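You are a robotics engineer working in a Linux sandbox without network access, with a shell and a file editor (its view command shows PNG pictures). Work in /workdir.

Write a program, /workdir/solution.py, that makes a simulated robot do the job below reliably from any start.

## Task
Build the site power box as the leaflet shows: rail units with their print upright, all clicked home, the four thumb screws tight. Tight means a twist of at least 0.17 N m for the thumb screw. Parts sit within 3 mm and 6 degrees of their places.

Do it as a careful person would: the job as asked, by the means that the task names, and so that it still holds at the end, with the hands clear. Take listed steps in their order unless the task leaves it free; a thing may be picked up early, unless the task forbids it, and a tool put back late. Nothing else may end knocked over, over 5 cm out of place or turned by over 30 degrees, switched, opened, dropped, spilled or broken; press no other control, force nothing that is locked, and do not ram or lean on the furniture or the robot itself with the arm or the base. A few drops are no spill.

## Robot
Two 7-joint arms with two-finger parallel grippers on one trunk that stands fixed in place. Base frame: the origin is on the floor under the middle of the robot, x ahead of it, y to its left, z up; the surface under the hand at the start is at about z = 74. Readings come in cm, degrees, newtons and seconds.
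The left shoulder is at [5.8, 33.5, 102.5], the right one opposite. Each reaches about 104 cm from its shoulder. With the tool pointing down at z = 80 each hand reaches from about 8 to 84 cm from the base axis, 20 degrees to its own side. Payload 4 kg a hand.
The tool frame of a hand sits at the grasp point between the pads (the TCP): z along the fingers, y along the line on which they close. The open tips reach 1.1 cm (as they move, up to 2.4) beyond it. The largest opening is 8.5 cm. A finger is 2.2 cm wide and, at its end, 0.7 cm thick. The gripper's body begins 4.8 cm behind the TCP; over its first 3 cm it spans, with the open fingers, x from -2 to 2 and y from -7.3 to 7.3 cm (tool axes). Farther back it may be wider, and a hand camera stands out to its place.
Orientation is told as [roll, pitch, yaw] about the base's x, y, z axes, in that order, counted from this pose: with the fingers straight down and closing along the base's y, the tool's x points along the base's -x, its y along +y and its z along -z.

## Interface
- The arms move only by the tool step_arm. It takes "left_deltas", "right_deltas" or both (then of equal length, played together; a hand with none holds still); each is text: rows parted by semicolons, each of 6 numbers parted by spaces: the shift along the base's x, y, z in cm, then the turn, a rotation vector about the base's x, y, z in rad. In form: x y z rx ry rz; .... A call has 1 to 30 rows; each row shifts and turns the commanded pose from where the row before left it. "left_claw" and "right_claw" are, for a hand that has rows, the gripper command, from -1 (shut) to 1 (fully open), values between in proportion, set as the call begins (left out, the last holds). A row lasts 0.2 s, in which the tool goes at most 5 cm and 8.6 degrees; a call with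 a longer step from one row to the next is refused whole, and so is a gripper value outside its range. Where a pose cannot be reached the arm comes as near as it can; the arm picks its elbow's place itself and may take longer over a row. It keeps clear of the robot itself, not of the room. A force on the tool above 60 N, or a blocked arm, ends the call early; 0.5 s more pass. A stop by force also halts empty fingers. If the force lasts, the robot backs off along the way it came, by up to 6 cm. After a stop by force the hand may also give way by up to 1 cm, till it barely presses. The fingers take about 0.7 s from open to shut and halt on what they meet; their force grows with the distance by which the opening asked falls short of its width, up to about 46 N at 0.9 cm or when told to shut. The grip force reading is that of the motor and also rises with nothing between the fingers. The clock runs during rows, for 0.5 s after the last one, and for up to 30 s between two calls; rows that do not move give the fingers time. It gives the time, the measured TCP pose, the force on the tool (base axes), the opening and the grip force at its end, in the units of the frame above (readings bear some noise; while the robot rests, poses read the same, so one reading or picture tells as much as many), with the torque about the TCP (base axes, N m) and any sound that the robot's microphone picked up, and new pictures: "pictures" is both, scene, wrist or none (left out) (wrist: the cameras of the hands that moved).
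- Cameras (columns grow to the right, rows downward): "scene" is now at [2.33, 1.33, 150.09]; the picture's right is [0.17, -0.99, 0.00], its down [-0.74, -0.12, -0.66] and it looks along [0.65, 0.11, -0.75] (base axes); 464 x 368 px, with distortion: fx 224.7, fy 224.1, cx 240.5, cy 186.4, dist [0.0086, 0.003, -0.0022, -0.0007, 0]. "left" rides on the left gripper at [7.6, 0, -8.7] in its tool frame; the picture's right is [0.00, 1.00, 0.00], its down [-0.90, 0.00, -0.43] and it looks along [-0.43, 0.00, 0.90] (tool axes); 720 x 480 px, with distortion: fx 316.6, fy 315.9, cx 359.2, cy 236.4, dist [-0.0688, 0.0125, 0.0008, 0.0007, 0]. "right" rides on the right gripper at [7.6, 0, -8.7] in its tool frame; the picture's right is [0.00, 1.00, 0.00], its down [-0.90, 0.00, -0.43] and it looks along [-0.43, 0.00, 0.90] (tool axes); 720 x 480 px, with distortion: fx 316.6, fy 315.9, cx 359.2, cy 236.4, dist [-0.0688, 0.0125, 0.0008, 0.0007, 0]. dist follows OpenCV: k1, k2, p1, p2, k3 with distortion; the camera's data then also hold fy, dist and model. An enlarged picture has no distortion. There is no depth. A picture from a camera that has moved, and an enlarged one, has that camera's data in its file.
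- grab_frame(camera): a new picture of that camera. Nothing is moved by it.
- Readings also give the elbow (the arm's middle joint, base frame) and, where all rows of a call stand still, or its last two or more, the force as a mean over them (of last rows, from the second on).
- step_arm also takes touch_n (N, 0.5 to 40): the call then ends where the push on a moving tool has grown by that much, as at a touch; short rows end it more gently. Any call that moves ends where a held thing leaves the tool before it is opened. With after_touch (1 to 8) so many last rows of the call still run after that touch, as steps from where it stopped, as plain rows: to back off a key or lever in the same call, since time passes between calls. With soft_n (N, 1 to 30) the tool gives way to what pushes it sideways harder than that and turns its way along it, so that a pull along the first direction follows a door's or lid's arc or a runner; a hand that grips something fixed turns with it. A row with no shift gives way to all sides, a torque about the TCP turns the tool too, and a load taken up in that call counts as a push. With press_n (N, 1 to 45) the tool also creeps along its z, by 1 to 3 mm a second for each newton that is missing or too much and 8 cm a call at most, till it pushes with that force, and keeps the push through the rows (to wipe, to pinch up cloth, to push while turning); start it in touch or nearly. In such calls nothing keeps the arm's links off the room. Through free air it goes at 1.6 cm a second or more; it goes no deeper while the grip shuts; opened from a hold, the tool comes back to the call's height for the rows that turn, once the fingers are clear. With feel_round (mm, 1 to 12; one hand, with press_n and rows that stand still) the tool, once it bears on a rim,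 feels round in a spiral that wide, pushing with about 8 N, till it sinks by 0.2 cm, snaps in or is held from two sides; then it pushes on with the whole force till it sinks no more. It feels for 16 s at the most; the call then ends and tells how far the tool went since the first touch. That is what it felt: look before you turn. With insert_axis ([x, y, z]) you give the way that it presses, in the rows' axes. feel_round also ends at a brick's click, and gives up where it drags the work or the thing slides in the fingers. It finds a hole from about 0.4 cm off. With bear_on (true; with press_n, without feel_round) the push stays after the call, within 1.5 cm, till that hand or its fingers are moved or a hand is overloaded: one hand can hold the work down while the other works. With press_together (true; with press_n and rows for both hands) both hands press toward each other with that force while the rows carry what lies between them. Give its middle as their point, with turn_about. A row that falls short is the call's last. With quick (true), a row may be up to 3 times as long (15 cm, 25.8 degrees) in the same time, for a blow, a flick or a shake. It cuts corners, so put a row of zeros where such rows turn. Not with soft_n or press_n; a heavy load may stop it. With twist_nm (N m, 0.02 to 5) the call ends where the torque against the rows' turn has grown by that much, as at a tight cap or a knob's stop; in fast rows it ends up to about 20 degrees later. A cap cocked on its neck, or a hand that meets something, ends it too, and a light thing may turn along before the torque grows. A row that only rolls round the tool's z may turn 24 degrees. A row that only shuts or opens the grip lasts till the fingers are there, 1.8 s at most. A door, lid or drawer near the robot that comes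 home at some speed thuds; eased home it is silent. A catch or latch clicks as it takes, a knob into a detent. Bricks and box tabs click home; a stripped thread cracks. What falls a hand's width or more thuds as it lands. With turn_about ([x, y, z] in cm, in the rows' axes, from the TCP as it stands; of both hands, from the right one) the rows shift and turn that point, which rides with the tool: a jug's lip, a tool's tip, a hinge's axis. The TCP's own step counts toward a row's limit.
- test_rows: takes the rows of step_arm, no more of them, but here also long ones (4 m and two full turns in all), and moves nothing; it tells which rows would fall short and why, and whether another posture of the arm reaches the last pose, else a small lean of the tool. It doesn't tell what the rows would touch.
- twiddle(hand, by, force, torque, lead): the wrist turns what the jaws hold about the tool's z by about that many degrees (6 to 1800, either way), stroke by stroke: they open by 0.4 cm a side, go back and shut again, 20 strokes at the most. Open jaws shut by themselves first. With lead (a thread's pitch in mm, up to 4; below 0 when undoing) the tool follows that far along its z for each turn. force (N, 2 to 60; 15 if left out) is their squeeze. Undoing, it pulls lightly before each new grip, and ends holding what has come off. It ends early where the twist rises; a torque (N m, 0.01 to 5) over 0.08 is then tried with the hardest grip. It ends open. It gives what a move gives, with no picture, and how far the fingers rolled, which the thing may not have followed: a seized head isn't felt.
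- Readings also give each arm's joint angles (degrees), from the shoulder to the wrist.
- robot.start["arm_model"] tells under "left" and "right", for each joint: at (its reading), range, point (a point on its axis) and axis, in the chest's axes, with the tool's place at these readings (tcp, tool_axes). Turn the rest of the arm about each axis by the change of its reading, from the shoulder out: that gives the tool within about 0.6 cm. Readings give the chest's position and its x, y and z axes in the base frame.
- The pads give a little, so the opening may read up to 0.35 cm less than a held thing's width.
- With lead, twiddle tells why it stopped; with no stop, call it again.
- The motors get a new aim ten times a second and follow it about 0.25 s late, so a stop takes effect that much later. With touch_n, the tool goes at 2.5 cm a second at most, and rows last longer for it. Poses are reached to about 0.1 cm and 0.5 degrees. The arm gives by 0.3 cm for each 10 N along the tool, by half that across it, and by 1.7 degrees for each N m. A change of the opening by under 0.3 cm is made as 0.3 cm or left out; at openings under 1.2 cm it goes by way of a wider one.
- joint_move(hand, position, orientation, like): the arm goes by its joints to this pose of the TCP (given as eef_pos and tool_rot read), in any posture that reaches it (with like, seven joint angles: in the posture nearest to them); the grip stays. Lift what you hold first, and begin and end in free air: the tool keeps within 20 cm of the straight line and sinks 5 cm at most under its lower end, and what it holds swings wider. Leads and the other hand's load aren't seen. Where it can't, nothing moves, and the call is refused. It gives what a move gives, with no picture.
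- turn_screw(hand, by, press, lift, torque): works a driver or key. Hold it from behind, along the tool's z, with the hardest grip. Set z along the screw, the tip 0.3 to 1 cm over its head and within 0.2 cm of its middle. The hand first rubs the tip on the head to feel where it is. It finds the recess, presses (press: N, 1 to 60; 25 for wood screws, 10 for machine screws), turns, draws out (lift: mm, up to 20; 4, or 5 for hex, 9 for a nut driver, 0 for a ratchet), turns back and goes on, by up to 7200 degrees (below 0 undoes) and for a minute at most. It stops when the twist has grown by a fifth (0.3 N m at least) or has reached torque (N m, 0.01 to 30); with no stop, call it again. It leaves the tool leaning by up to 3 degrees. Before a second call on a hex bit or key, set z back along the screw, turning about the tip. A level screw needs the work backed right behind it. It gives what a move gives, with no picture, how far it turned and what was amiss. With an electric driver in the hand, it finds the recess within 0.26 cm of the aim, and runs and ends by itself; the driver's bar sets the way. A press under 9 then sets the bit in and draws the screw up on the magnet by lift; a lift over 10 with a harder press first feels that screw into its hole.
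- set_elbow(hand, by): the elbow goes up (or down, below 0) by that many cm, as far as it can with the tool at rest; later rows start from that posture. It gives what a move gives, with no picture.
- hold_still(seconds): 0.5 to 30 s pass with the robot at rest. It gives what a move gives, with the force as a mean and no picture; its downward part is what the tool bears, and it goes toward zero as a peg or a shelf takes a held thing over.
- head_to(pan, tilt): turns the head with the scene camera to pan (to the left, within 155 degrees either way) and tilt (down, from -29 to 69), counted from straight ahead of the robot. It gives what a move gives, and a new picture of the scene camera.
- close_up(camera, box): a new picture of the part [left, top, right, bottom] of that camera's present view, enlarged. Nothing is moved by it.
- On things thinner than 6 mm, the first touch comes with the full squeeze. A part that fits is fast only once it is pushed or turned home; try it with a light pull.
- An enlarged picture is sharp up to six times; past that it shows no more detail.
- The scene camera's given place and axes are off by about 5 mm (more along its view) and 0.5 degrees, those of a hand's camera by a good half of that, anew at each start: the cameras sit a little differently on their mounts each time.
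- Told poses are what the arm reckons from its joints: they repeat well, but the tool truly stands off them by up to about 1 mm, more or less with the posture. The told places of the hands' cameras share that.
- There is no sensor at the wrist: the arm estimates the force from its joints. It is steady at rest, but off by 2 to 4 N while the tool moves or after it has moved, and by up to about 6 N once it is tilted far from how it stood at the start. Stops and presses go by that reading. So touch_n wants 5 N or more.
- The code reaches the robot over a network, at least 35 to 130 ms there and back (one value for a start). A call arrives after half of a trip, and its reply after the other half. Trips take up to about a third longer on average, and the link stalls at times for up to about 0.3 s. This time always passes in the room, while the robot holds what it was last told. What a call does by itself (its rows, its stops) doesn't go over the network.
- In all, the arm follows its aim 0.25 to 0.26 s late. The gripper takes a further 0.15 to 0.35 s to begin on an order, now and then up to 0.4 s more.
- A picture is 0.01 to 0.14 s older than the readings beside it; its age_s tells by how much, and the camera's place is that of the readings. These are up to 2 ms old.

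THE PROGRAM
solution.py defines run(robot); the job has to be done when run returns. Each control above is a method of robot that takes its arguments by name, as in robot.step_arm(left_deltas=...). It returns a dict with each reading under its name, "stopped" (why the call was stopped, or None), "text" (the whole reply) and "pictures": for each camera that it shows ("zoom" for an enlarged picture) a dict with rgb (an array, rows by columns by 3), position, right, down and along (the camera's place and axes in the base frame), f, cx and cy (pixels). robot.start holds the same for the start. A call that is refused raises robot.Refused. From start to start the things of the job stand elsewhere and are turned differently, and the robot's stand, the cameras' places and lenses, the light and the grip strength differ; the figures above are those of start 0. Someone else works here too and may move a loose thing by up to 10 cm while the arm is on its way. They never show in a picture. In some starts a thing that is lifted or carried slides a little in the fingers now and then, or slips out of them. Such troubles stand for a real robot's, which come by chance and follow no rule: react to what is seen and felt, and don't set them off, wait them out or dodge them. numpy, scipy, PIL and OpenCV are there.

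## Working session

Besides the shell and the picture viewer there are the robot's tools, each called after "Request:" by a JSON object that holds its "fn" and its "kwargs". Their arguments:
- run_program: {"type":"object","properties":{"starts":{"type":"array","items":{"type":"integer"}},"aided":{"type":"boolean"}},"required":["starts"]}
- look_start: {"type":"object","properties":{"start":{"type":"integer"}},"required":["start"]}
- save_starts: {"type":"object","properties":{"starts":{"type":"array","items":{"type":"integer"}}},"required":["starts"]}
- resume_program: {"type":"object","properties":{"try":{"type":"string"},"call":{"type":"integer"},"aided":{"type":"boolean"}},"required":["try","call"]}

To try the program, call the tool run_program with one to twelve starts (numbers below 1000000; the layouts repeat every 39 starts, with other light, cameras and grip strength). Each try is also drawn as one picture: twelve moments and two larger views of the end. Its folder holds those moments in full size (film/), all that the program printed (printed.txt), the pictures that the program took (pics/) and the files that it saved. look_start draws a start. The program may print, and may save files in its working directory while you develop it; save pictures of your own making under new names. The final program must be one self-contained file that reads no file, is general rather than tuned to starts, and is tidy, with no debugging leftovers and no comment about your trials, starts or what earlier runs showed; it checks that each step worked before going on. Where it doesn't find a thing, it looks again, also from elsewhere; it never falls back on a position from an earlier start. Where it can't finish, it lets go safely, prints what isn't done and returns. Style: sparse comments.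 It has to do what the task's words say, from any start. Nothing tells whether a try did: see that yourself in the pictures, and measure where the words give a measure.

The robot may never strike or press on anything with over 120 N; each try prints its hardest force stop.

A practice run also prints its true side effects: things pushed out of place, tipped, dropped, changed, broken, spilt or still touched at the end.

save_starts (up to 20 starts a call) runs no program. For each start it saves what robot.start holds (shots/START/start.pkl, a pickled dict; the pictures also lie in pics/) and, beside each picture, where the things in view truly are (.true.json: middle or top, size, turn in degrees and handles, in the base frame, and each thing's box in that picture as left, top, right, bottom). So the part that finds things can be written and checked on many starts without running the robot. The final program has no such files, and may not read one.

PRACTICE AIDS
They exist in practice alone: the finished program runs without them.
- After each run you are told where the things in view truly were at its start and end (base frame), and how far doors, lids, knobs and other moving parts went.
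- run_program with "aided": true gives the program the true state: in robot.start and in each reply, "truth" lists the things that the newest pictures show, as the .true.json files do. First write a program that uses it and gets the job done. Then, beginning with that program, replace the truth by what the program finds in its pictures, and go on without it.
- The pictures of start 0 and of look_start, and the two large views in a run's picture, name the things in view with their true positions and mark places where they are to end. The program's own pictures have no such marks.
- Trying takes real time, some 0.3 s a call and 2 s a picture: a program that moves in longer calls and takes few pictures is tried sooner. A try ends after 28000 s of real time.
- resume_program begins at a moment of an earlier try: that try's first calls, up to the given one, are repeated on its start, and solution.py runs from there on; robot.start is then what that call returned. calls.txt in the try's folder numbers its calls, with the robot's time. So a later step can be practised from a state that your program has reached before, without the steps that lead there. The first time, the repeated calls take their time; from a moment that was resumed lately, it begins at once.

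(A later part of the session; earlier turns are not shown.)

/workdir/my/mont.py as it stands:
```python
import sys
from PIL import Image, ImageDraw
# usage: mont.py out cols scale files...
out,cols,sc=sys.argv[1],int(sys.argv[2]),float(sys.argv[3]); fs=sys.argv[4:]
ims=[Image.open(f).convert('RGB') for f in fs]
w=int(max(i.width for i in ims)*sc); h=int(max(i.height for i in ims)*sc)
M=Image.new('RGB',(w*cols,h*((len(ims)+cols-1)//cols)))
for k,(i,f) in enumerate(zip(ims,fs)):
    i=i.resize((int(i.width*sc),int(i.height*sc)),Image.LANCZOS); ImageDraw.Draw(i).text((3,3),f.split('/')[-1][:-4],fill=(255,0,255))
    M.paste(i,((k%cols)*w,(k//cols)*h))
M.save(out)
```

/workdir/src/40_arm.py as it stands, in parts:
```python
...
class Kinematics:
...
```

Request:
{"fn": "run_program", "kwargs": {"starts": [0,3,7,10,16,21,27,38]}}

```text
start 0: the program ran to its end; ended at 34 s after 22 calls; force stops 0; side effects: none; picture: runs/008_start0/film.png
truly, at the start (base frame, cm): power box case middle [70.0, 15.0, 76.7], turned -90.0 degrees; copper busbar middle [52.7, 13.7, 75.4], turned 83.0 degrees; cable gland middle [52.0, 28.7, 75.7], turned 169.0 degrees; power box cover middle [86.4, 46.8, 76.2], turned -172.0 degrees; main switch middle [74.4, -8.1, 75.8], turned -46.0 degrees; earth leakage trip middle [83.4, 14.9, 75.8], turned 1.0 degrees; surge arrester middle [58.8, -15.2, 74.9], turned -180.0 degrees; supply lamp middle [87.0, -31.3, 74.9], turned -43.0 degrees; circuit breaker middle [66.1, -14.2, 74.9], turned 6.0 degrees; circuit breaker middle [48.6, -26.8, 74.9], turned -5.0 degrees; circuit breaker middle [88.4, -20.2, 74.9], turned -143.0 degrees; neutral block middle [62.3, -23.8, 77.0], turned -72.0 degrees; earth block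 middle [73.4, -28.8, 74.9], turned 176.0 degrees; yellow site outlet middle [59.1, -4.9, 77.9], turned -75.0 degrees; blue site outlet middle [50.2, -11.9, 76.6], turned 9.0 degrees; blue site outlet middle [56.6, -35.8, 76.6], turned 2.0 degrees
truly, at the end (base frame, cm): power box case middle [70.0, 15.0, 76.7], turned -90.0 degrees; copper busbar middle [52.7, 13.7, 75.4], turned 83.0 degrees; cable gland middle [52.0, 28.7, 75.7], turned 169.0 degrees; power box cover middle [86.4, 46.8, 76.2], turned -172.0 degrees; main switch middle [74.4, -8.1, 75.8], turned -46.0 degrees; earth leakage trip middle [83.4, 14.9, 75.8], turned 1.0 degrees; surge arrester middle [58.8, -15.2, 74.9], turned -180.0 degrees; supply lamp middle [87.0, -31.3, 74.9], turned -43.0 degrees; circuit breaker middle [66.1, -14.2, 74.9], turned 6.0 degrees; circuit breaker middle [48.6, -26.8, 74.9], turned -5.0 degrees; circuit breaker middle [88.4, -20.2, 74.9], turned -143.0 degrees; neutral block middle [62.3, -23.8, 77.0], turned -72.0 degrees; earth block middle [73.4, -28.8, 74.9], turned 176.0 degrees; yellow site outlet middle [59.1, -4.9, 77.9], turned -75.0 degrees; blue site outlet middle [50.2, -11.9, 76.6], turned 9.0 degrees; blue site outlet middle [56.6, -35.8, 76.6], turned 2.0 degrees
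table 79.5 15.5
rows 22 dt 5.0 None dq [ 4.  0.  5. -1. -1. -0.  1.] [-38.   8. -22.  91.   3.  82.  17.] err 0.06 0.32
rows 22 dt 5.0 None dq [ 0.  0.  0. -0. -0. -0.  0.] [ -4.  -2. -12. 106.   4.  50. -10.] err 0.17 0.22
rows 6 dt 2.0 None dq [ 1.  0.  2. -0. -2.  0.  1.] [  0.  35. -10.  56.   9.  64.  -9.] err 0.16 0.14
rows 6 dt 2.2 None dq [ 0. -0.  2.  1. -1. -1.  0.] [ 29.  52.  -4.  23.  16.  83. -30.] err 0.26 0.18
rows 6 dt 2.9 None dq [-3.  0. -3. -0.  1.  0. -1.] [ 43.  17.  -6.  84.  23.  63. -56.] err 0.09 0.15
rows 10 dt 2.9 None dq [-1. -1. -1.  1.  0.  0.  0.] [ 2. -0. 24. 99.  0. 82. 23.] err 0.16 0.30
rows 4 dt 1.4 None dq [-3.  1. -3. -1.  1.  0. -1.] [-56.  11. -20.  92. -14.  58.  43.] err 0.06 0.48
rows 6 dt 2.8 None dq [ 1.  0.  3. -0. -3. -0.  2.] [-29.  44. -14.  39.   1.  74.  21.] err 0.19 0.27
rows 7 dt 3.0 None dq [-1.  0. -2. -0.  1. -0. -0.] [  0.  35. -11.  56.  11.  64. -10.] err 0.09 0.27
rows 6 dt 2.7 None dq [-1.  0. -0. -0. -0. -0.  1.] [ -3.  -1. -13. 105.   5.  51. -12.] err 0.05 0.27
rows 5 dt 1.8 None dq [ 0. -0.  1.  0. -0. -0.  0.] [-18.   0.   5.  98.  -0.  82.  23.] err 0.05 0.25
real 26.743478775024414 1798776409.3284352

start 3: the program ran to its end; ended at 33 s after 22 calls; force stops 0; side effects: none; picture: runs/008_start3/film.png
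truly, at the start (base frame, cm): power box case middle [62.7, 13.6, 76.7], turned -90.0 degrees; copper busbar middle [38.5, 6.7, 75.4], turned 61.0 degrees; cable gland middle [48.5, 24.1, 75.7], turned -86.0 degrees; power box cover middle [64.5, 49.9, 76.2], turned 83.0 degrees; main switch middle [66.5, -5.5, 77.4], turned -80.0 degrees; earth leakage trip middle [73.8, -35.0, 75.8], turned 54.0 degrees; surge arrester middle [70.9, -23.1, 74.9], turned -15.0 degrees; supply lamp middle [60.4, -31.6, 74.9], turned 147.0 degrees; circuit breaker middle [55.8, -6.5, 77.4], turned -98.0 degrees; circuit breaker middle [51.5, -43.5, 74.9], turned 104.0 degrees; circuit breaker middle [80.8, -36.1, 74.9], turned 7.0 degrees; neutral block middle [56.2, -15.0, 74.9], turned 21.0 degrees; earth block middle [49.6, -30.5, 74.9], turned 27.0 degrees; yellow site outlet middle [42.3, -7.8, 76.6], turned 74.0 degrees; blue site outlet middle [43.5, -18.0, 76.6], turned 147.0 degrees; blue site outlet middle [38.8, -33.8, 76.6], turned -64.0 degrees
truly, at the end (base frame, cm): power box case middle [62.7, 13.6, 76.7], turned -90.0 degrees; copper busbar middle [38.5, 6.7, 75.4], turned 61.0 degrees; cable gland middle [48.5, 24.1, 75.7], turned -86.0 degrees; power box cover middle [64.5, 49.9, 76.2], turned 83.0 degrees; main switch middle [66.5, -5.5, 77.4], turned -80.0 degrees; earth leakage trip middle [73.8, -35.0, 75.8], turned 54.0 degrees; surge arrester middle [70.9, -23.1, 74.9], turned -15.0 degrees; supply lamp middle [60.4, -31.6, 74.9], turned 147.0 degrees; circuit breaker middle [55.8, -6.5, 77.4], turned -98.0 degrees; circuit breaker middle [51.5, -43.5, 74.9], turned 104.0 degrees; circuit breaker middle [80.8, -36.1, 74.9], turned 7.0 degrees; neutral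 block middle [56.2, -15.0, 74.9], turned 21.0 degrees; earth block middle [49.6, -30.5, 74.9], turned 27.0 degrees; yellow site outlet middle [42.3, -7.8, 76.6], turned 74.0 degrees; blue site outlet middle [43.5, -18.0, 76.6], turned 147.0 degrees; blue site outlet middle [38.8, -33.8, 76.6], turned -64.0 degrees
table 69.5 9.5
rows 22 dt 5.0 None dq [-0.  0.  0. -0. -0.  0.  0.] [-19.   7.   2.  91.  -0.  82.  20.] err 0.08 0.47
rows 22 dt 5.0 None dq [-0.  0.  0. -0. -0.  0.  0.] [-33. -17. -18. 117. -14.  55.  20.] err 0.10 0.24
rows 6 dt 2.7 None dq [ 2.  0.  4. -1. -3. -0.  2.] [-22.  22. -29.  80.  14.  56.  -8.] err 0.27 0.17
rows 6 dt 2.7 None dq [ 0.  0.  1. -0. -1. -0.  1.] [ 16.  31. -25.  65.  29.  67. -42.] err 0.21 0.26
rows 6 dt 2.7 None dq [ 0.  1.  1. -1.  0. -0.  0.] [ 24.   3. -30. 102.  24.  62. -63.] err 0.09 0.17
rows 8 dt 2.6 None dq [-0. -0.  0.  0.  0.  0.  0.] [-6.  0. 18. 98. -0. 82. 23.] err 0.04 0.25
rows 4 dt 1.4 None dq [ 0. -0.  0.  0.  0.  0. -0.] [-30.  -6.  13. 110. -18.  59.  50.] err 0.07 0.29
rows 6 dt 2.0 None dq [ 1.  0.  2. -0. -1.  1.  0.] [-18.  25.   7.  72. -15.  61.  29.] err 0.08 0.44
rows 7 dt 2.2 None dq [-1. -0. -1.  0.  1.  0. -1.] [ 19.  21.   8.  78.   4.  56. -15.] err 0.03 0.35
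rows 6 dt 2.1 None dq [-3. -0. -2.  0. -1. -0.  1.] [ 29. -12.  -1. 114.  15.  56. -37.] err 0.05 0.14
rows 5 dt 1.8 None dq [-2. -1. -2.  1.  1.  0. -0.] [15. -1. 38. 99.  0. 82. 23.] err 0.14 0.28
real 25.315369844436646 1798776413.6059158

start 7: the program ran to its end; ended at 34 s after 22 calls; force stops 0; side effects: none; picture: runs/008_start7/film.png
truly, at the start (base frame, cm): power box case middle [56.7, -3.0, 76.7], turned -85.0 degrees; copper busbar middle [34.6, -5.6, 75.4], turned -89.0 degrees; cable gland middle [33.0, 13.9, 75.7], turned 178.0 degrees; power box cover middle [58.7, 31.0, 76.2], turned 3.0 degrees; main switch middle [65.3, -24.3, 75.8], turned 64.0 degrees; earth leakage trip middle [49.5, -37.1, 75.8], turned 64.0 degrees; surge arrester middle [66.3, -54.1, 74.9], turned -112.0 degrees; supply lamp middle [59.4, -33.8, 74.9], turned -162.0 degrees; circuit breaker middle [50.7, -26.2, 77.4], turned -84.0 degrees; circuit breaker middle [68.4, -33.5, 74.9], turned -88.0 degrees; circuit breaker middle [36.1, -41.2, 74.9], turned 160.0 degrees; neutral block middle [65.3, -43.0, 74.9], turned 95.0 degrees; earth block middle [41.0, -25.2, 74.9], turned -180.0 degrees; yellow site outlet middle [32.8, -22.9, 76.6], turned -103.0 degrees; blue site outlet middle [36.0, -52.9, 76.6], turned -92.0 degrees; blue site outlet middle [46.3, -56.8, 76.6], turned -73.0 degrees
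truly, at the end (base frame, cm): power box case middle [56.7, -3.0, 76.7], turned -85.0 degrees; copper busbar middle [34.6, -5.6, 75.4], turned -89.0 degrees; cable gland middle [33.0, 13.9, 75.7], turned 178.0 degrees; power box cover middle [58.7, 31.0, 76.2], turned 3.0 degrees; main switch middle [65.3, -24.3, 75.8], turned 64.0 degrees; earth leakage trip middle [49.5, -37.1, 75.8], turned 64.0 degrees; surge arrester middle [66.3, -54.1, 74.9], turned -112.0 degrees; supply lamp middle [59.4, -33.8, 74.9], turned -162.0 degrees; circuit breaker middle [50.7, -26.2, 77.4], turned -84.0 degrees; circuit breaker middle [68.4, -33.5, 74.9], turned -88.0 degrees; circuit breaker middle [36.1, -41.2, 74.9], turned 160.0 degrees; neutral block middle [65.3, -43.0, 74.9], turned 95.0 degrees; earth block middle [41.0, -25.2, 74.9], turned -180.0 degrees; yellow site outlet middle [32.8, -22.9, 76.6], turned -103.0 degrees; blue site outlet middle [36.0, -52.9, 76.6], turned -92.0 degrees; blue site outlet middle [46.3, -56.8, 76.6], turned -73.0 degrees
table 62.5 -2.5
rows 22 dt 5.0 None dq [-2. -1. -2.  1.  0. -0.  0.] [-8.  6. 13. 92. -2. 82. 22.] err 0.06 0.30
rows 22 dt 5.0 None dq [ 2. -0.  6. -1.  0. -1.  4.] [-154.   29. -136.  117.   13.   60.   14.] err 0.14 0.24
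rows 6 dt 2.3 None dq [-3. -1.  0. -2. -1.  2.  3.] [-157.  -24. -112.   88.  -42.   66.   50.] err 0.10 0.20
rows 6 dt 2.7 None dq [-3.  1. -2. -2.  0.  1.  1.] [-114.  -28. -103.   87.  -33.   62.   13.] err 0.13 0.00
rows 6 dt 2.8 None dq [ 1.  2. -0. -1.  2. -0. -1.] [-39. -35. -41. 117. -24.  65.   4.] err 0.12 0.10
rows 6 dt 1.9 None dq [ 1.  1.  2. -1.  0.  0.  0.] [-46.   1. -23.  97.   0.  82.  23.] err 0.14 0.22
rows 4 dt 1.4 None dq [-1. -0. -1.  0. -0.  0.  1.] [ -8. -26.  10. 122.  -4.  59.  20.] err 0.12 0.24
rows 6 dt 2.6 None dq [ 1. -0.  1.  0. -0.  0.  0.] [-4. 10.  7. 92. -7. 52. 14.] err 0.15 0.21
rows 7 dt 2.8 None dq [-0.  0. -0. -0.  0.  0.  0.] [ 31.  19.  -0.  81.  16.  59. -37.] err 0.02 0.15
rows 6 dt 2.7 None dq [-3.  1. -2. -1. -0.  0.  1.] [ 48.  -5. -13. 109.  23.  65. -69.] err 0.21 0.21
rows 8 dt 2.5 None dq [ 3. -2.  2.  2.  2. -0. -1.] [ 32.  -2.  54. 100.   1.  81.  22.] err 0.09 0.32
real 27.289411544799805 1798776413.682837

start 10: the program ran to its end; ended at 33 s after 22 calls; force stops 0; side effects: none; picture: runs/008_start10/film.png
truly, at the start (base frame, cm): power box case middle [60.1, 1.6, 76.7], turned 91.0 degrees; copper busbar middle [33.7, 0.7, 75.4], turned 104.0 degrees; cable gland middle [35.3, 43.7, 75.7], turned 8.0 degrees; power box cover middle [58.2, 41.7, 76.2], turned 87.0 degrees; main switch middle [35.8, -29.5, 75.8], turned 176.0 degrees; earth leakage trip middle [36.1, -19.5, 75.8], turned 86.0 degrees; surge arrester middle [71.0, -49.8, 74.9], turned 167.0 degrees; supply lamp middle [65.0, -35.8, 74.9], turned -171.0 degrees; circuit breaker middle [53.2, -16.7, 77.4], turned -85.0 degrees; circuit breaker middle [61.8, -26.7, 77.4], turned -61.0 degrees; circuit breaker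 middle [49.3, -55.2, 74.9], turned -12.0 degrees; neutral block middle [54.7, -36.1, 74.9], turned 13.0 degrees; earth block middle [73.9, -18.5, 74.9], turned -75.0 degrees; yellow site outlet middle [45.8, -31.8, 76.6], turned -78.0 degrees; blue site outlet middle [38.8, -45.9, 76.6], turned -4.0 degrees; blue site outlet middle [35.7, -38.7, 77.9], turned -92.0 degrees
truly, at the end (base frame, cm): power box case middle [60.1, 1.6, 76.7], turned 91.0 degrees; copper busbar middle [33.7, 0.7, 75.4], turned 104.0 degrees; cable gland middle [35.3, 43.7, 75.7], turned 8.0 degrees; power box cover middle [58.2, 41.7, 76.2], turned 87.0 degrees; main switch middle [35.8, -29.5, 75.8], turned 176.0 degrees; earth leakage trip middle [36.1, -19.5, 75.8], turned 86.0 degrees; surge arrester middle [71.0, -49.8, 74.9], turned 167.0 degrees; supply lamp middle [65.0, -35.8, 74.9], turned -171.0 degrees; circuit breaker middle [53.2, -16.7, 77.4], turned -85.0 degrees; circuit breaker middle [61.8, -26.7, 77.4], turned -61.0 degrees; circuit breaker middle [49.3, -55.2, 74.9], turned -12.0 degrees; neutral block middle [54.7, -36.1, 74.9], turned 13.0 degrees; earth block middle [73.9, -18.5, 74.9], turned -75.0 degrees; yellow site outlet middle [45.8, -31.8, 76.6], turned -78.0 degrees; blue site outlet middle [38.8, -45.9, 76.6], turned -4.0 degrees; blue site outlet middle [35.7, -38.7, 77.9], turned -92.0 degrees
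table 64.5 0.5
rows 22 dt 5.0 None dq [ 2.  0.  3. -0. -0. -0.  0.] [-25.   7.  -6.  91.   1.  82.  19.] err 0.07 0.20
rows 22 dt 5.2 None dq [ 1.  0.  1. -0.  0. -0.  0.] [-42. -19.  -3. 119. -19.  61.  46.] err 0.16 0.10
rows 6 dt 2.7 None dq [ 2.  0.  3. -0. -1. -0.  2.] [-30.  16. -20.  87.   0.  53.  12.] err 0.19 0.10
rows 6 dt 1.8 None dq [ 2.  0.  2. -0. -1. -0.  1.] [  8.  18. -20.  83.  21.  58. -34.] err 0.23 0.22
rows 6 dt 2.6 None dq [-3.  0. -2. -1. -1. -0.  2.] [ 10. -14. -29. 114.  10.  59. -43.] err 0.11 0.10
rows 6 dt 2.1 None dq [-1. -0. -1.  0.  0.  0.  1.] [-2.  0. 21. 98.  0. 82. 23.] err 0.16 0.28
rows 4 dt 1.4 None dq [-2. -0. -1.  0. -1.  0.  2.] [-32. -20.   2. 120. -15.  59.  39.] err 0.10 0.20
rows 6 dt 2.6 None dq [ 3. -0.  4. -0. -2.  0.  2.] [-21.  14. -10.  87.  -4.  54.  14.] err 0.21 0.10
rows 7 dt 2.9 None dq [ 1.  0.  1. -0. -1. -0.  1.] [ 19.  20. -12.  80.  19.  59. -36.] err 0.10 0.10
rows 6 dt 2.6 None dq [-1.  1. -1. -1.  0.  0.  0.] [ 30.  -8. -22. 110.  19.  62. -58.] err 0.14 0.10
rows 7 dt 2.1 None dq [-2. -1. -1.  1.  0. -0.  0.] [10. -1. 33. 99.  0. 81. 23.] err 0.07 0.47
real 28.71692681312561 1798776390.8426259

start 16: the program ran to its end; ended at 32 s after 22 calls; force stops 0; side effects: none; picture: runs/008_start16/film.png
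truly, at the start (base frame, cm): power box case middle [59.0, 23.1, 76.7], turned 68.0 degrees; copper busbar middle [35.3, 11.2, 75.4], turned -83.0 degrees; cable gland middle [34.2, 26.4, 75.7], turned -126.0 degrees; power box cover middle [61.8, 57.8, 76.2], turned 35.0 degrees; main switch middle [63.9, -19.3, 75.8], turned -165.0 degrees; earth leakage trip middle [57.1, 1.2, 75.8], turned 92.0 degrees; surge arrester middle [52.3, -24.0, 74.9], turned 172.0 degrees; supply lamp middle [43.2, -21.0, 74.9], turned 174.0 degrees; circuit breaker middle [48.9, -5.5, 74.9], turned -96.0 degrees; circuit breaker middle [50.5, -10.2, 77.4], turned -90.0 degrees; circuit breaker middle [52.2, -37.1, 74.9], turned 6.0 degrees; neutral block middle [34.1, -10.4, 74.9], turned -56.0 degrees; earth block middle [68.2, -6.2, 74.9], turned -106.0 degrees; yellow site outlet middle [39.3, -1.8, 76.6], turned -173.0 degrees; blue site outlet middle [77.1, -22.7, 76.6], turned -152.0 degrees; blue site outlet middle [35.7, -27.8, 76.6], turned 53.0 degrees
truly, at the end (base frame, cm): power box case middle [59.0, 23.1, 76.7], turned 68.0 degrees; copper busbar middle [35.3, 11.2, 75.4], turned -83.0 degrees; cable gland middle [34.2, 26.4, 75.7], turned -126.0 degrees; power box cover middle [61.8, 57.8, 76.2], turned 35.0 degrees; main switch middle [63.9, -19.3, 75.8], turned -165.0 degrees; earth leakage trip middle [57.1, 1.2, 75.8], turned 92.0 degrees; surge arrester middle [52.3, -24.0, 74.9], turned 172.0 degrees; supply lamp middle [43.2, -21.0, 74.9], turned 174.0 degrees; circuit breaker middle [48.9, -5.5, 74.9], turned -96.0 degrees; circuit breaker middle [50.5, -10.2, 77.4], turned -90.0 degrees; circuit breaker middle [52.2, -37.1, 74.9], turned 6.0 degrees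; neutral block middle [34.1, -10.4, 74.9], turned -56.0 degrees; earth block middle [68.2, -6.2, 74.9], turned -106.0 degrees; yellow site outlet middle [39.3, -1.8, 76.6], turned -173.0 degrees; blue site outlet middle [77.1, -22.7, 76.6], turned -152.0 degrees; blue site outlet middle [35.7, -27.8, 76.6], turned 53.0 degrees
table 64.5 14.5
rows 22 dt 5.2 None dq [-0. -1.  0.  1.  0.  0.  0.] [-1.  6. 21. 92. -2. 82. 23.] err 0.16 0.14
rows 22 dt 5.1 None dq [-2. -0. -0.  0. -1. -0.  1.] [ 10. -24.  -2. 121.   5.  57. -14.] err 0.17 0.29
rows 6 dt 1.8 None dq [ 0. -0.  0. -0. -0.  0.  0.] [ 7. 13.  3. 89.  1. 53. -5.] err 0.05 0.22
rows 6 dt 1.8 None dq [ 0. -0.  1.  0. -0. -0. -0.] [ 38.  27.   1.  69.  16.  64. -42.] err 0.14 0.20
rows 6 dt 2.0 None dq [-2.  0. -2. -0.  0. -0. -0.] [ 59.   4.  -7. 100.  26.  67. -74.] err 0.17 0.28
rows 9 dt 3.3 None dq [ 1. -3. -0.  1.  2. -0. -2.] [32. -2. 54. 99.  2. 82. 21.] err 0.16 0.32
rows 4 dt 1.4 None dq [10. -3.  8.  1.  3. -1. -2.] [ -6.  -8.  48. 110. -16.  61.  60.] err 0.17 0.27
rows 6 dt 1.9 None dq [ 0. -1. -0.  1.  1. -0. -0.] [ -4.  24.  42.  78. -35.  66.  50.] err 0.19 0.36
rows 7 dt 2.8 None dq [-2. -2. -4.  2.  3. -1. -2.] [ 41.  15.  42.  90. -11.  53.   3.] err 0.21 0.10
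rows 6 dt 2.5 None dq [-7.  0. -3.  0. -2. -2.  4.] [ 53. -24.  16. 121.  24.  63. -45.] err 0.07 0.14
rows 4 dt 1.7 None dq [ -1. -10. -10.   2.   9.   3. -11.] [ 75. -19.  76. 100.  19.  85.  -1.] err 0.13 0.22
real 28.128968000411987 1798776390.731256

start 21: the program ran to its end; ended at 45 s after 22 calls; force stops 0; side effects: none; picture: runs/008_start21/film.png
truly, at the start (base frame, cm): power box case middle [58.5, -6.4, 76.7], turned 88.0 degrees; copper busbar middle [30.4, -19.7, 75.4], turned -77.0 degrees; cable gland middle [43.3, 2.0, 75.7], turned 0.0 degrees; power box cover middle [53.5, 28.8, 76.2], turned -98.0 degrees; main switch middle [55.0, -25.5, 77.4], turned -92.0 degrees; earth leakage trip middle [54.3, -33.3, 75.8], turned -83.0 degrees; surge arrester middle [49.8, -41.8, 74.9], turned 159.0 degrees; supply lamp middle [48.5, -54.8, 74.9], turned -5.0 degrees; circuit breaker middle [65.2, -30.1, 74.9], turned 35.0 degrees; circuit breaker middle [42.2, -34.6, 74.9], turned 42.0 degrees; circuit breaker middle [59.1, -53.9, 74.9], turned 121.0 degrees; neutral block middle [74.8, -36.5, 74.9], turned 97.0 degrees; earth block middle [30.9, -57.3, 74.9], turned 15.0 degrees; yellow site outlet middle [31.0, -4.5, 76.6], turned -79.0 degrees; blue site outlet middle [31.3, -39.3, 76.6], turned 18.0 degrees; blue site outlet middle [39.6, -54.6, 76.6], turned 47.0 degrees
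truly, at the end (base frame, cm): power box case middle [58.5, -6.4, 76.7], turned 88.0 degrees; copper busbar middle [30.4, -19.7, 75.4], turned -77.0 degrees; cable gland middle [43.3, 2.0, 75.7], turned 0.0 degrees; power box cover middle [53.5, 28.8, 76.2], turned -98.0 degrees; main switch middle [55.0, -25.5, 77.4], turned -92.0 degrees; earth leakage trip middle [54.3, -33.3, 75.8], turned -83.0 degrees; surge arrester middle [49.8, -41.8, 74.9], turned 159.0 degrees; supply lamp middle [48.5, -54.8, 74.9], turned -5.0 degrees; circuit breaker middle [65.2, -30.1, 74.9], turned 35.0 degrees; circuit breaker middle [42.2, -34.6, 74.9], turned 42.0 degrees; circuit breaker middle [59.1, -53.9, 74.9], turned 121.0 degrees; neutral block middle [74.8, -36.5, 74.9], turned 97.0 degrees; earth block middle [30.9, -57.3, 74.9], turned 15.0 degrees; yellow site outlet middle [31.0, -4.5, 76.6], turned -79.0 degrees; blue site outlet middle [31.3, -39.3, 76.6], turned 18.0 degrees; blue site outlet middle [39.6, -54.6, 76.6], turned 47.0 degrees
table 59.5 -5.5
rows 22 dt 5.0 None dq [-5. -1. -5.  1.  1. -0. -1.] [ 5.  7. 28. 92. -4. 82. 24.] err 0.13 0.54
rows 22 dt 5.1 None dq [ 2. -3. -1.  1.  2.  2. -2.] [ 45. -48.  40. 118.  33.  75.  -9.] err 0.11 0.41
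rows 6 dt 1.8 None dq [-3. -2. -2.  1.  1.  0.  0.] [ 98. -34.  90.  93.  38.  63. -11.] err 0.02 0.34
rows 6 dt 1.9 None dq [-4.  1. -0.  1. -2. -2.  3.] [136. -19. 103.  97.  36.  60. -42.] err 0.05 0.30
swing
rows 5 dt 1.7 None dq [ 2. -0.  4. -1.  1. -2.  2.] [ -75.   52. -122.   97.   45.  109.  -41.] err 0.06 0.41
rows 4 dt 1.6 None dq [-0. -1. -0.  1.  1. -0. -0.] [  9. -33.  11. 125.   7.  62.  -1.] err 0.11 0.55
rows 6 dt 2.0 None dq [-1. -1. -1.  0.  1.  0. -0.] [12.  6. 20. 98. -7. 51. 11.] err 0.13 0.27
rows 7 dt 2.9 None dq [ 1. -0.  2.  0. -1.  0.  1.] [ 44.  18.  11.  83.  13.  59. -40.] err 0.18 0.21
rows 6 dt 2.6 None dq [-4.  0. -3. -0. -0.  0.  1.] [ 66.  -3.  -5. 107.  25.  69. -78.] err 0.10 0.21
swing
real 34.54940152168274 1798776386.9426901

start 27: the program ran to its end; ended at 35 s after 22 calls; force stops 0; side effects: none; picture: runs/008_start27/film.png
truly, at the start (base frame, cm): power box case middle [57.9, 7.7, 76.7], turned 171.0 degrees; copper busbar middle [34.1, -0.3, 75.4], turned 111.0 degrees; cable gland middle [33.4, 26.9, 75.7], turned 7.0 degrees; power box cover middle [63.8, 39.9, 76.2], turned -49.0 degrees; main switch middle [66.5, -15.5, 75.8], turned -3.0 degrees; earth leakage trip middle [52.4, -48.4, 75.8], turned 110.0 degrees; surge arrester middle [60.7, -37.9, 74.9], turned 74.0 degrees; supply lamp middle [73.8, -41.6, 74.9], turned 112.0 degrees; circuit breaker middle [56.4, -10.7, 77.4], turned -81.0 degrees; circuit breaker middle [59.0, -27.4, 74.9], turned 4.0 degrees; circuit breaker middle [39.0, -54.3, 74.9], turned -136.0 degrees; neutral block middle [39.6, -25.8, 74.9], turned 43.0 degrees; earth block middle [52.4, -18.4, 74.9], turned -96.0 degrees; yellow site outlet middle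 [70.6, -31.3, 76.6], turned 14.0 degrees; blue site outlet middle [67.4, -52.4, 76.6], turned -83.0 degrees; blue site outlet middle [34.4, -39.4, 77.9], turned -93.0 degrees
truly, at the end (base frame, cm): power box case middle [57.9, 7.7, 76.7], turned 171.0 degrees; copper busbar middle [34.1, -0.3, 75.4], turned 111.0 degrees; cable gland middle [33.4, 26.9, 75.7], turned 7.0 degrees; power box cover middle [63.8, 39.9, 76.2], turned -49.0 degrees; main switch middle [66.5, -15.5, 75.8], turned -3.0 degrees; earth leakage trip middle [52.4, -48.4, 75.8], turned 110.0 degrees; surge arrester middle [60.7, -37.9, 74.9], turned 74.0 degrees; supply lamp middle [73.8, -41.6, 74.9], turned 112.0 degrees; circuit breaker middle [56.4, -10.7, 77.4], turned -81.0 degrees; circuit breaker middle [59.0, -27.4, 74.9], turned 4.0 degrees; circuit breaker middle [39.0, -54.3, 74.9], turned -136.0 degrees; neutral block middle [39.6, -25.8, 74.9], turned 43.0 degrees; earth block middle [52.4, -18.4, 74.9], turned -96.0 degrees; yellow site outlet middle [70.6, -31.3, 76.6], turned 14.0 degrees; blue site outlet middle [67.4, -52.4, 76.6], turned -83.0 degrees; blue site outlet middle [34.4, -39.4, 77.9], turned -93.0 degrees
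table 64.5 -1.5
rows 22 dt 5.1 None dq [ 1.  0.  2. -0. -0.  0.  0.] [-23.   7.  -4.  91.   0.  82.  19.] err 0.08 0.14
rows 22 dt 5.1 None dq [ 1.  1.  1. -1.  0. -0. -0.] [-76. -18. -22. 117. -30.  67.  63.] err 0.16 0.32
rows 6 dt 2.8 None dq [ 6. -1. 10. -1. -5. -0.  5.] [-48.  20. -42.  85.  11.  55.   6.] err 0.26 0.14
rows 6 dt 2.7 None dq [ 2.  1.  2. -1. -1. -0.  1.] [ -7.  20. -39.  84.  28.  59. -37.] err 0.20 0.14
rows 6 dt 2.8 None dq [-1.  1. -0. -1.  0.  0.  0.] [-12. -20. -37. 115.  -1.  58. -26.] err 0.19 0.23
rows 6 dt 2.1 None dq [-0. -0.  0. -0. -0.  0.  1.] [-18.   0.   5.  98.  -0.  82.  23.] err 0.16 0.36
rows 4 dt 1.5 None dq [-2. -0. -1.  0. -1.  0.  1.] [-26. -21.   1. 120. -13.  59.  32.] err 0.09 0.22
rows 6 dt 2.7 None dq [ 3.  0.  4. -0. -2.  0.  2.] [-18.  14.  -9.  88.  -3.  53.  11.] err 0.12 0.20
rows 7 dt 2.9 None dq [ 1.  0.  2. -0. -1. -0.  1.] [ 22.  21. -11.  78.  20.  60. -38.] err 0.09 0.20
rows 6 dt 2.8 None dq [-1.  1. -1. -1. -0. -0.  0.] [ 34.  -5. -21. 108.  21.  63. -63.] err 0.19 0.20
rows 8 dt 2.5 None dq [-2. -1. -2.  1.  0.  0.  0.] [11. -0. 34. 99. -0. 82. 23.] err 0.13 0.37
real 29.609848499298096 1798776390.664102

start 38: the program ran to its end; ended at 31 s after 22 calls; force stops 0; side effects: none; picture: runs/008_start38/film.png
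truly, at the start (base frame, cm): power box case middle [70.0, -5.0, 76.7], turned -90.0 degrees; copper busbar middle [46.7, -4.5, 75.4], turned 94.0 degrees; cable gland middle [48.6, 33.4, 75.7], turned 5.0 degrees; power box cover middle [77.3, 29.3, 76.2], turned -95.0 degrees; main switch middle [76.5, -53.0, 75.8], turned -26.0 degrees; earth leakage trip middle [66.1, -60.1, 75.8], turned 8.0 degrees; surge arrester middle [93.5, -35.2, 74.9], turned 23.0 degrees; supply lamp middle [57.5, -28.2, 74.9], turned 171.0 degrees; circuit breaker middle [77.3, -35.4, 74.9], turned -152.0 degrees; circuit breaker middle [68.9, -25.5, 74.9], turned 149.0 degrees; circuit breaker middle [65.9, -40.6, 74.9], turned -90.0 degrees; neutral block middle [55.2, -58.0, 74.9], turned -160.0 degrees; earth block middle [45.7, -53.3, 74.9], turned 178.0 degrees; yellow site outlet middle [49.1, -21.0, 76.6], turned 95.0 degrees; blue site outlet middle [48.9, -32.0, 76.6], turned 83.0 degrees; blue site outlet middle [52.0, -43.6, 76.6], turned 23.0 degrees
truly, at the end (base frame, cm): power box case middle [70.0, -5.0, 76.7], turned -90.0 degrees; copper busbar middle [46.7, -4.5, 75.4], turned 94.0 degrees; cable gland middle [48.6, 33.4, 75.7], turned 5.0 degrees; power box cover middle [77.3, 29.3, 76.2], turned -95.0 degrees; main switch middle [76.5, -53.0, 75.8], turned -26.0 degrees; earth leakage trip middle [66.1, -60.1, 75.8], turned 8.0 degrees; surge arrester middle [93.5, -35.2, 74.9], turned 23.0 degrees; supply lamp middle [57.5, -28.2, 74.9], turned 171.0 degrees; circuit breaker middle [77.3, -35.4, 74.9], turned -152.0 degrees; circuit breaker middle [68.9, -25.5, 74.9], turned 149.0 degrees; circuit breaker middle [65.9, -40.6, 74.9], turned -90.0 degrees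; neutral block middle [55.2, -58.0, 74.9], turned -160.0 degrees; earth block middle [45.7, -53.3, 74.9], turned 178.0 degrees; yellow site outlet middle [49.1, -21.0, 76.6], turned 95.0 degrees; blue site outlet middle [48.9, -32.0, 76.6], turned 83.0 degrees; blue site outlet middle [52.0, -43.6, 76.6], turned 23.0 degrees
table 79.5 -3.5
rows 22 dt 5.1 None dq [-3. -1. -4.  1.  1. -0. -1.] [ 5.  7. 28. 92. -3. 82. 23.] err 0.10 0.22
rows 22 dt 5.1 None dq [ 0. -1.  0.  1.  0.  0.  0.] [  3.   2.  32. 102. -16.  54.  35.] err 0.14 0.15
rows 6 dt 1.9 None dq [ 1. -0.  2. -0. -1.  1.  0.] [ -2.  39.  30.  51. -29.  71.  27.] err 0.16 0.28
rows 6 dt 2.0 None dq [ 1. -1.  1.  1. -0.  0.  0.] [ 28.  38.  36.  54. -22.  68.  -0.] err 0.19 0.37
rows 6 dt 2.0 None dq [-8. -2. -8.  1.  2. -0. -1.] [ 61.   0.  38. 104.  12.  52. -28.] err 0.14 0.44
rows 6 dt 2.1 None dq [ 9. -5.  5.  2.  5. -0. -4.] [ 52.  -4.  72. 100.   4.  82.  19.] err 0.05 0.35
rows 4 dt 1.5 None dq [-1. -0. -1.  0.  0.  0. -0.] [ 12.  -2.  22. 106.  -4.  51.  12.] err 0.15 0.33
rows 6 dt 2.0 None dq [ 1.  0.  3. -0. -2.  1.  1.] [  5.  36.  24.  56. -20.  67.  16.] err 0.17 0.34
rows 7 dt 2.2 None dq [ 0. -0.  0. -0.  0.  1. -0.] [ 33.  45.  29.  39. -13.  74. -16.] err 0.11 0.37
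rows 6 dt 2.2 None dq [-2. -1. -3.  1.  2.  0. -1.] [ 68.  11.  35.  94.  10.  57. -39.] err 0.09 0.10
rows 9 dt 2.6 None dq [ 5. -4.  2.  2.  4. -0. -4.] [ 47.  -3.  68. 100.   3.  81.  20.] err 0.11 0.37
real 25.093230962753296 1798776413.5696356
```

```bash
cd /workdir
python3 my/mont.py my/m.png 3 0.8 $(ls runs/008_start21/pics/*zoom.png | sed -n '1p;3p;4p;5p;7p;8p') $(ls runs/008_start38/pics/*zoom.png | sed -n '2p;4p;5p')
```

```text
(no output)
```

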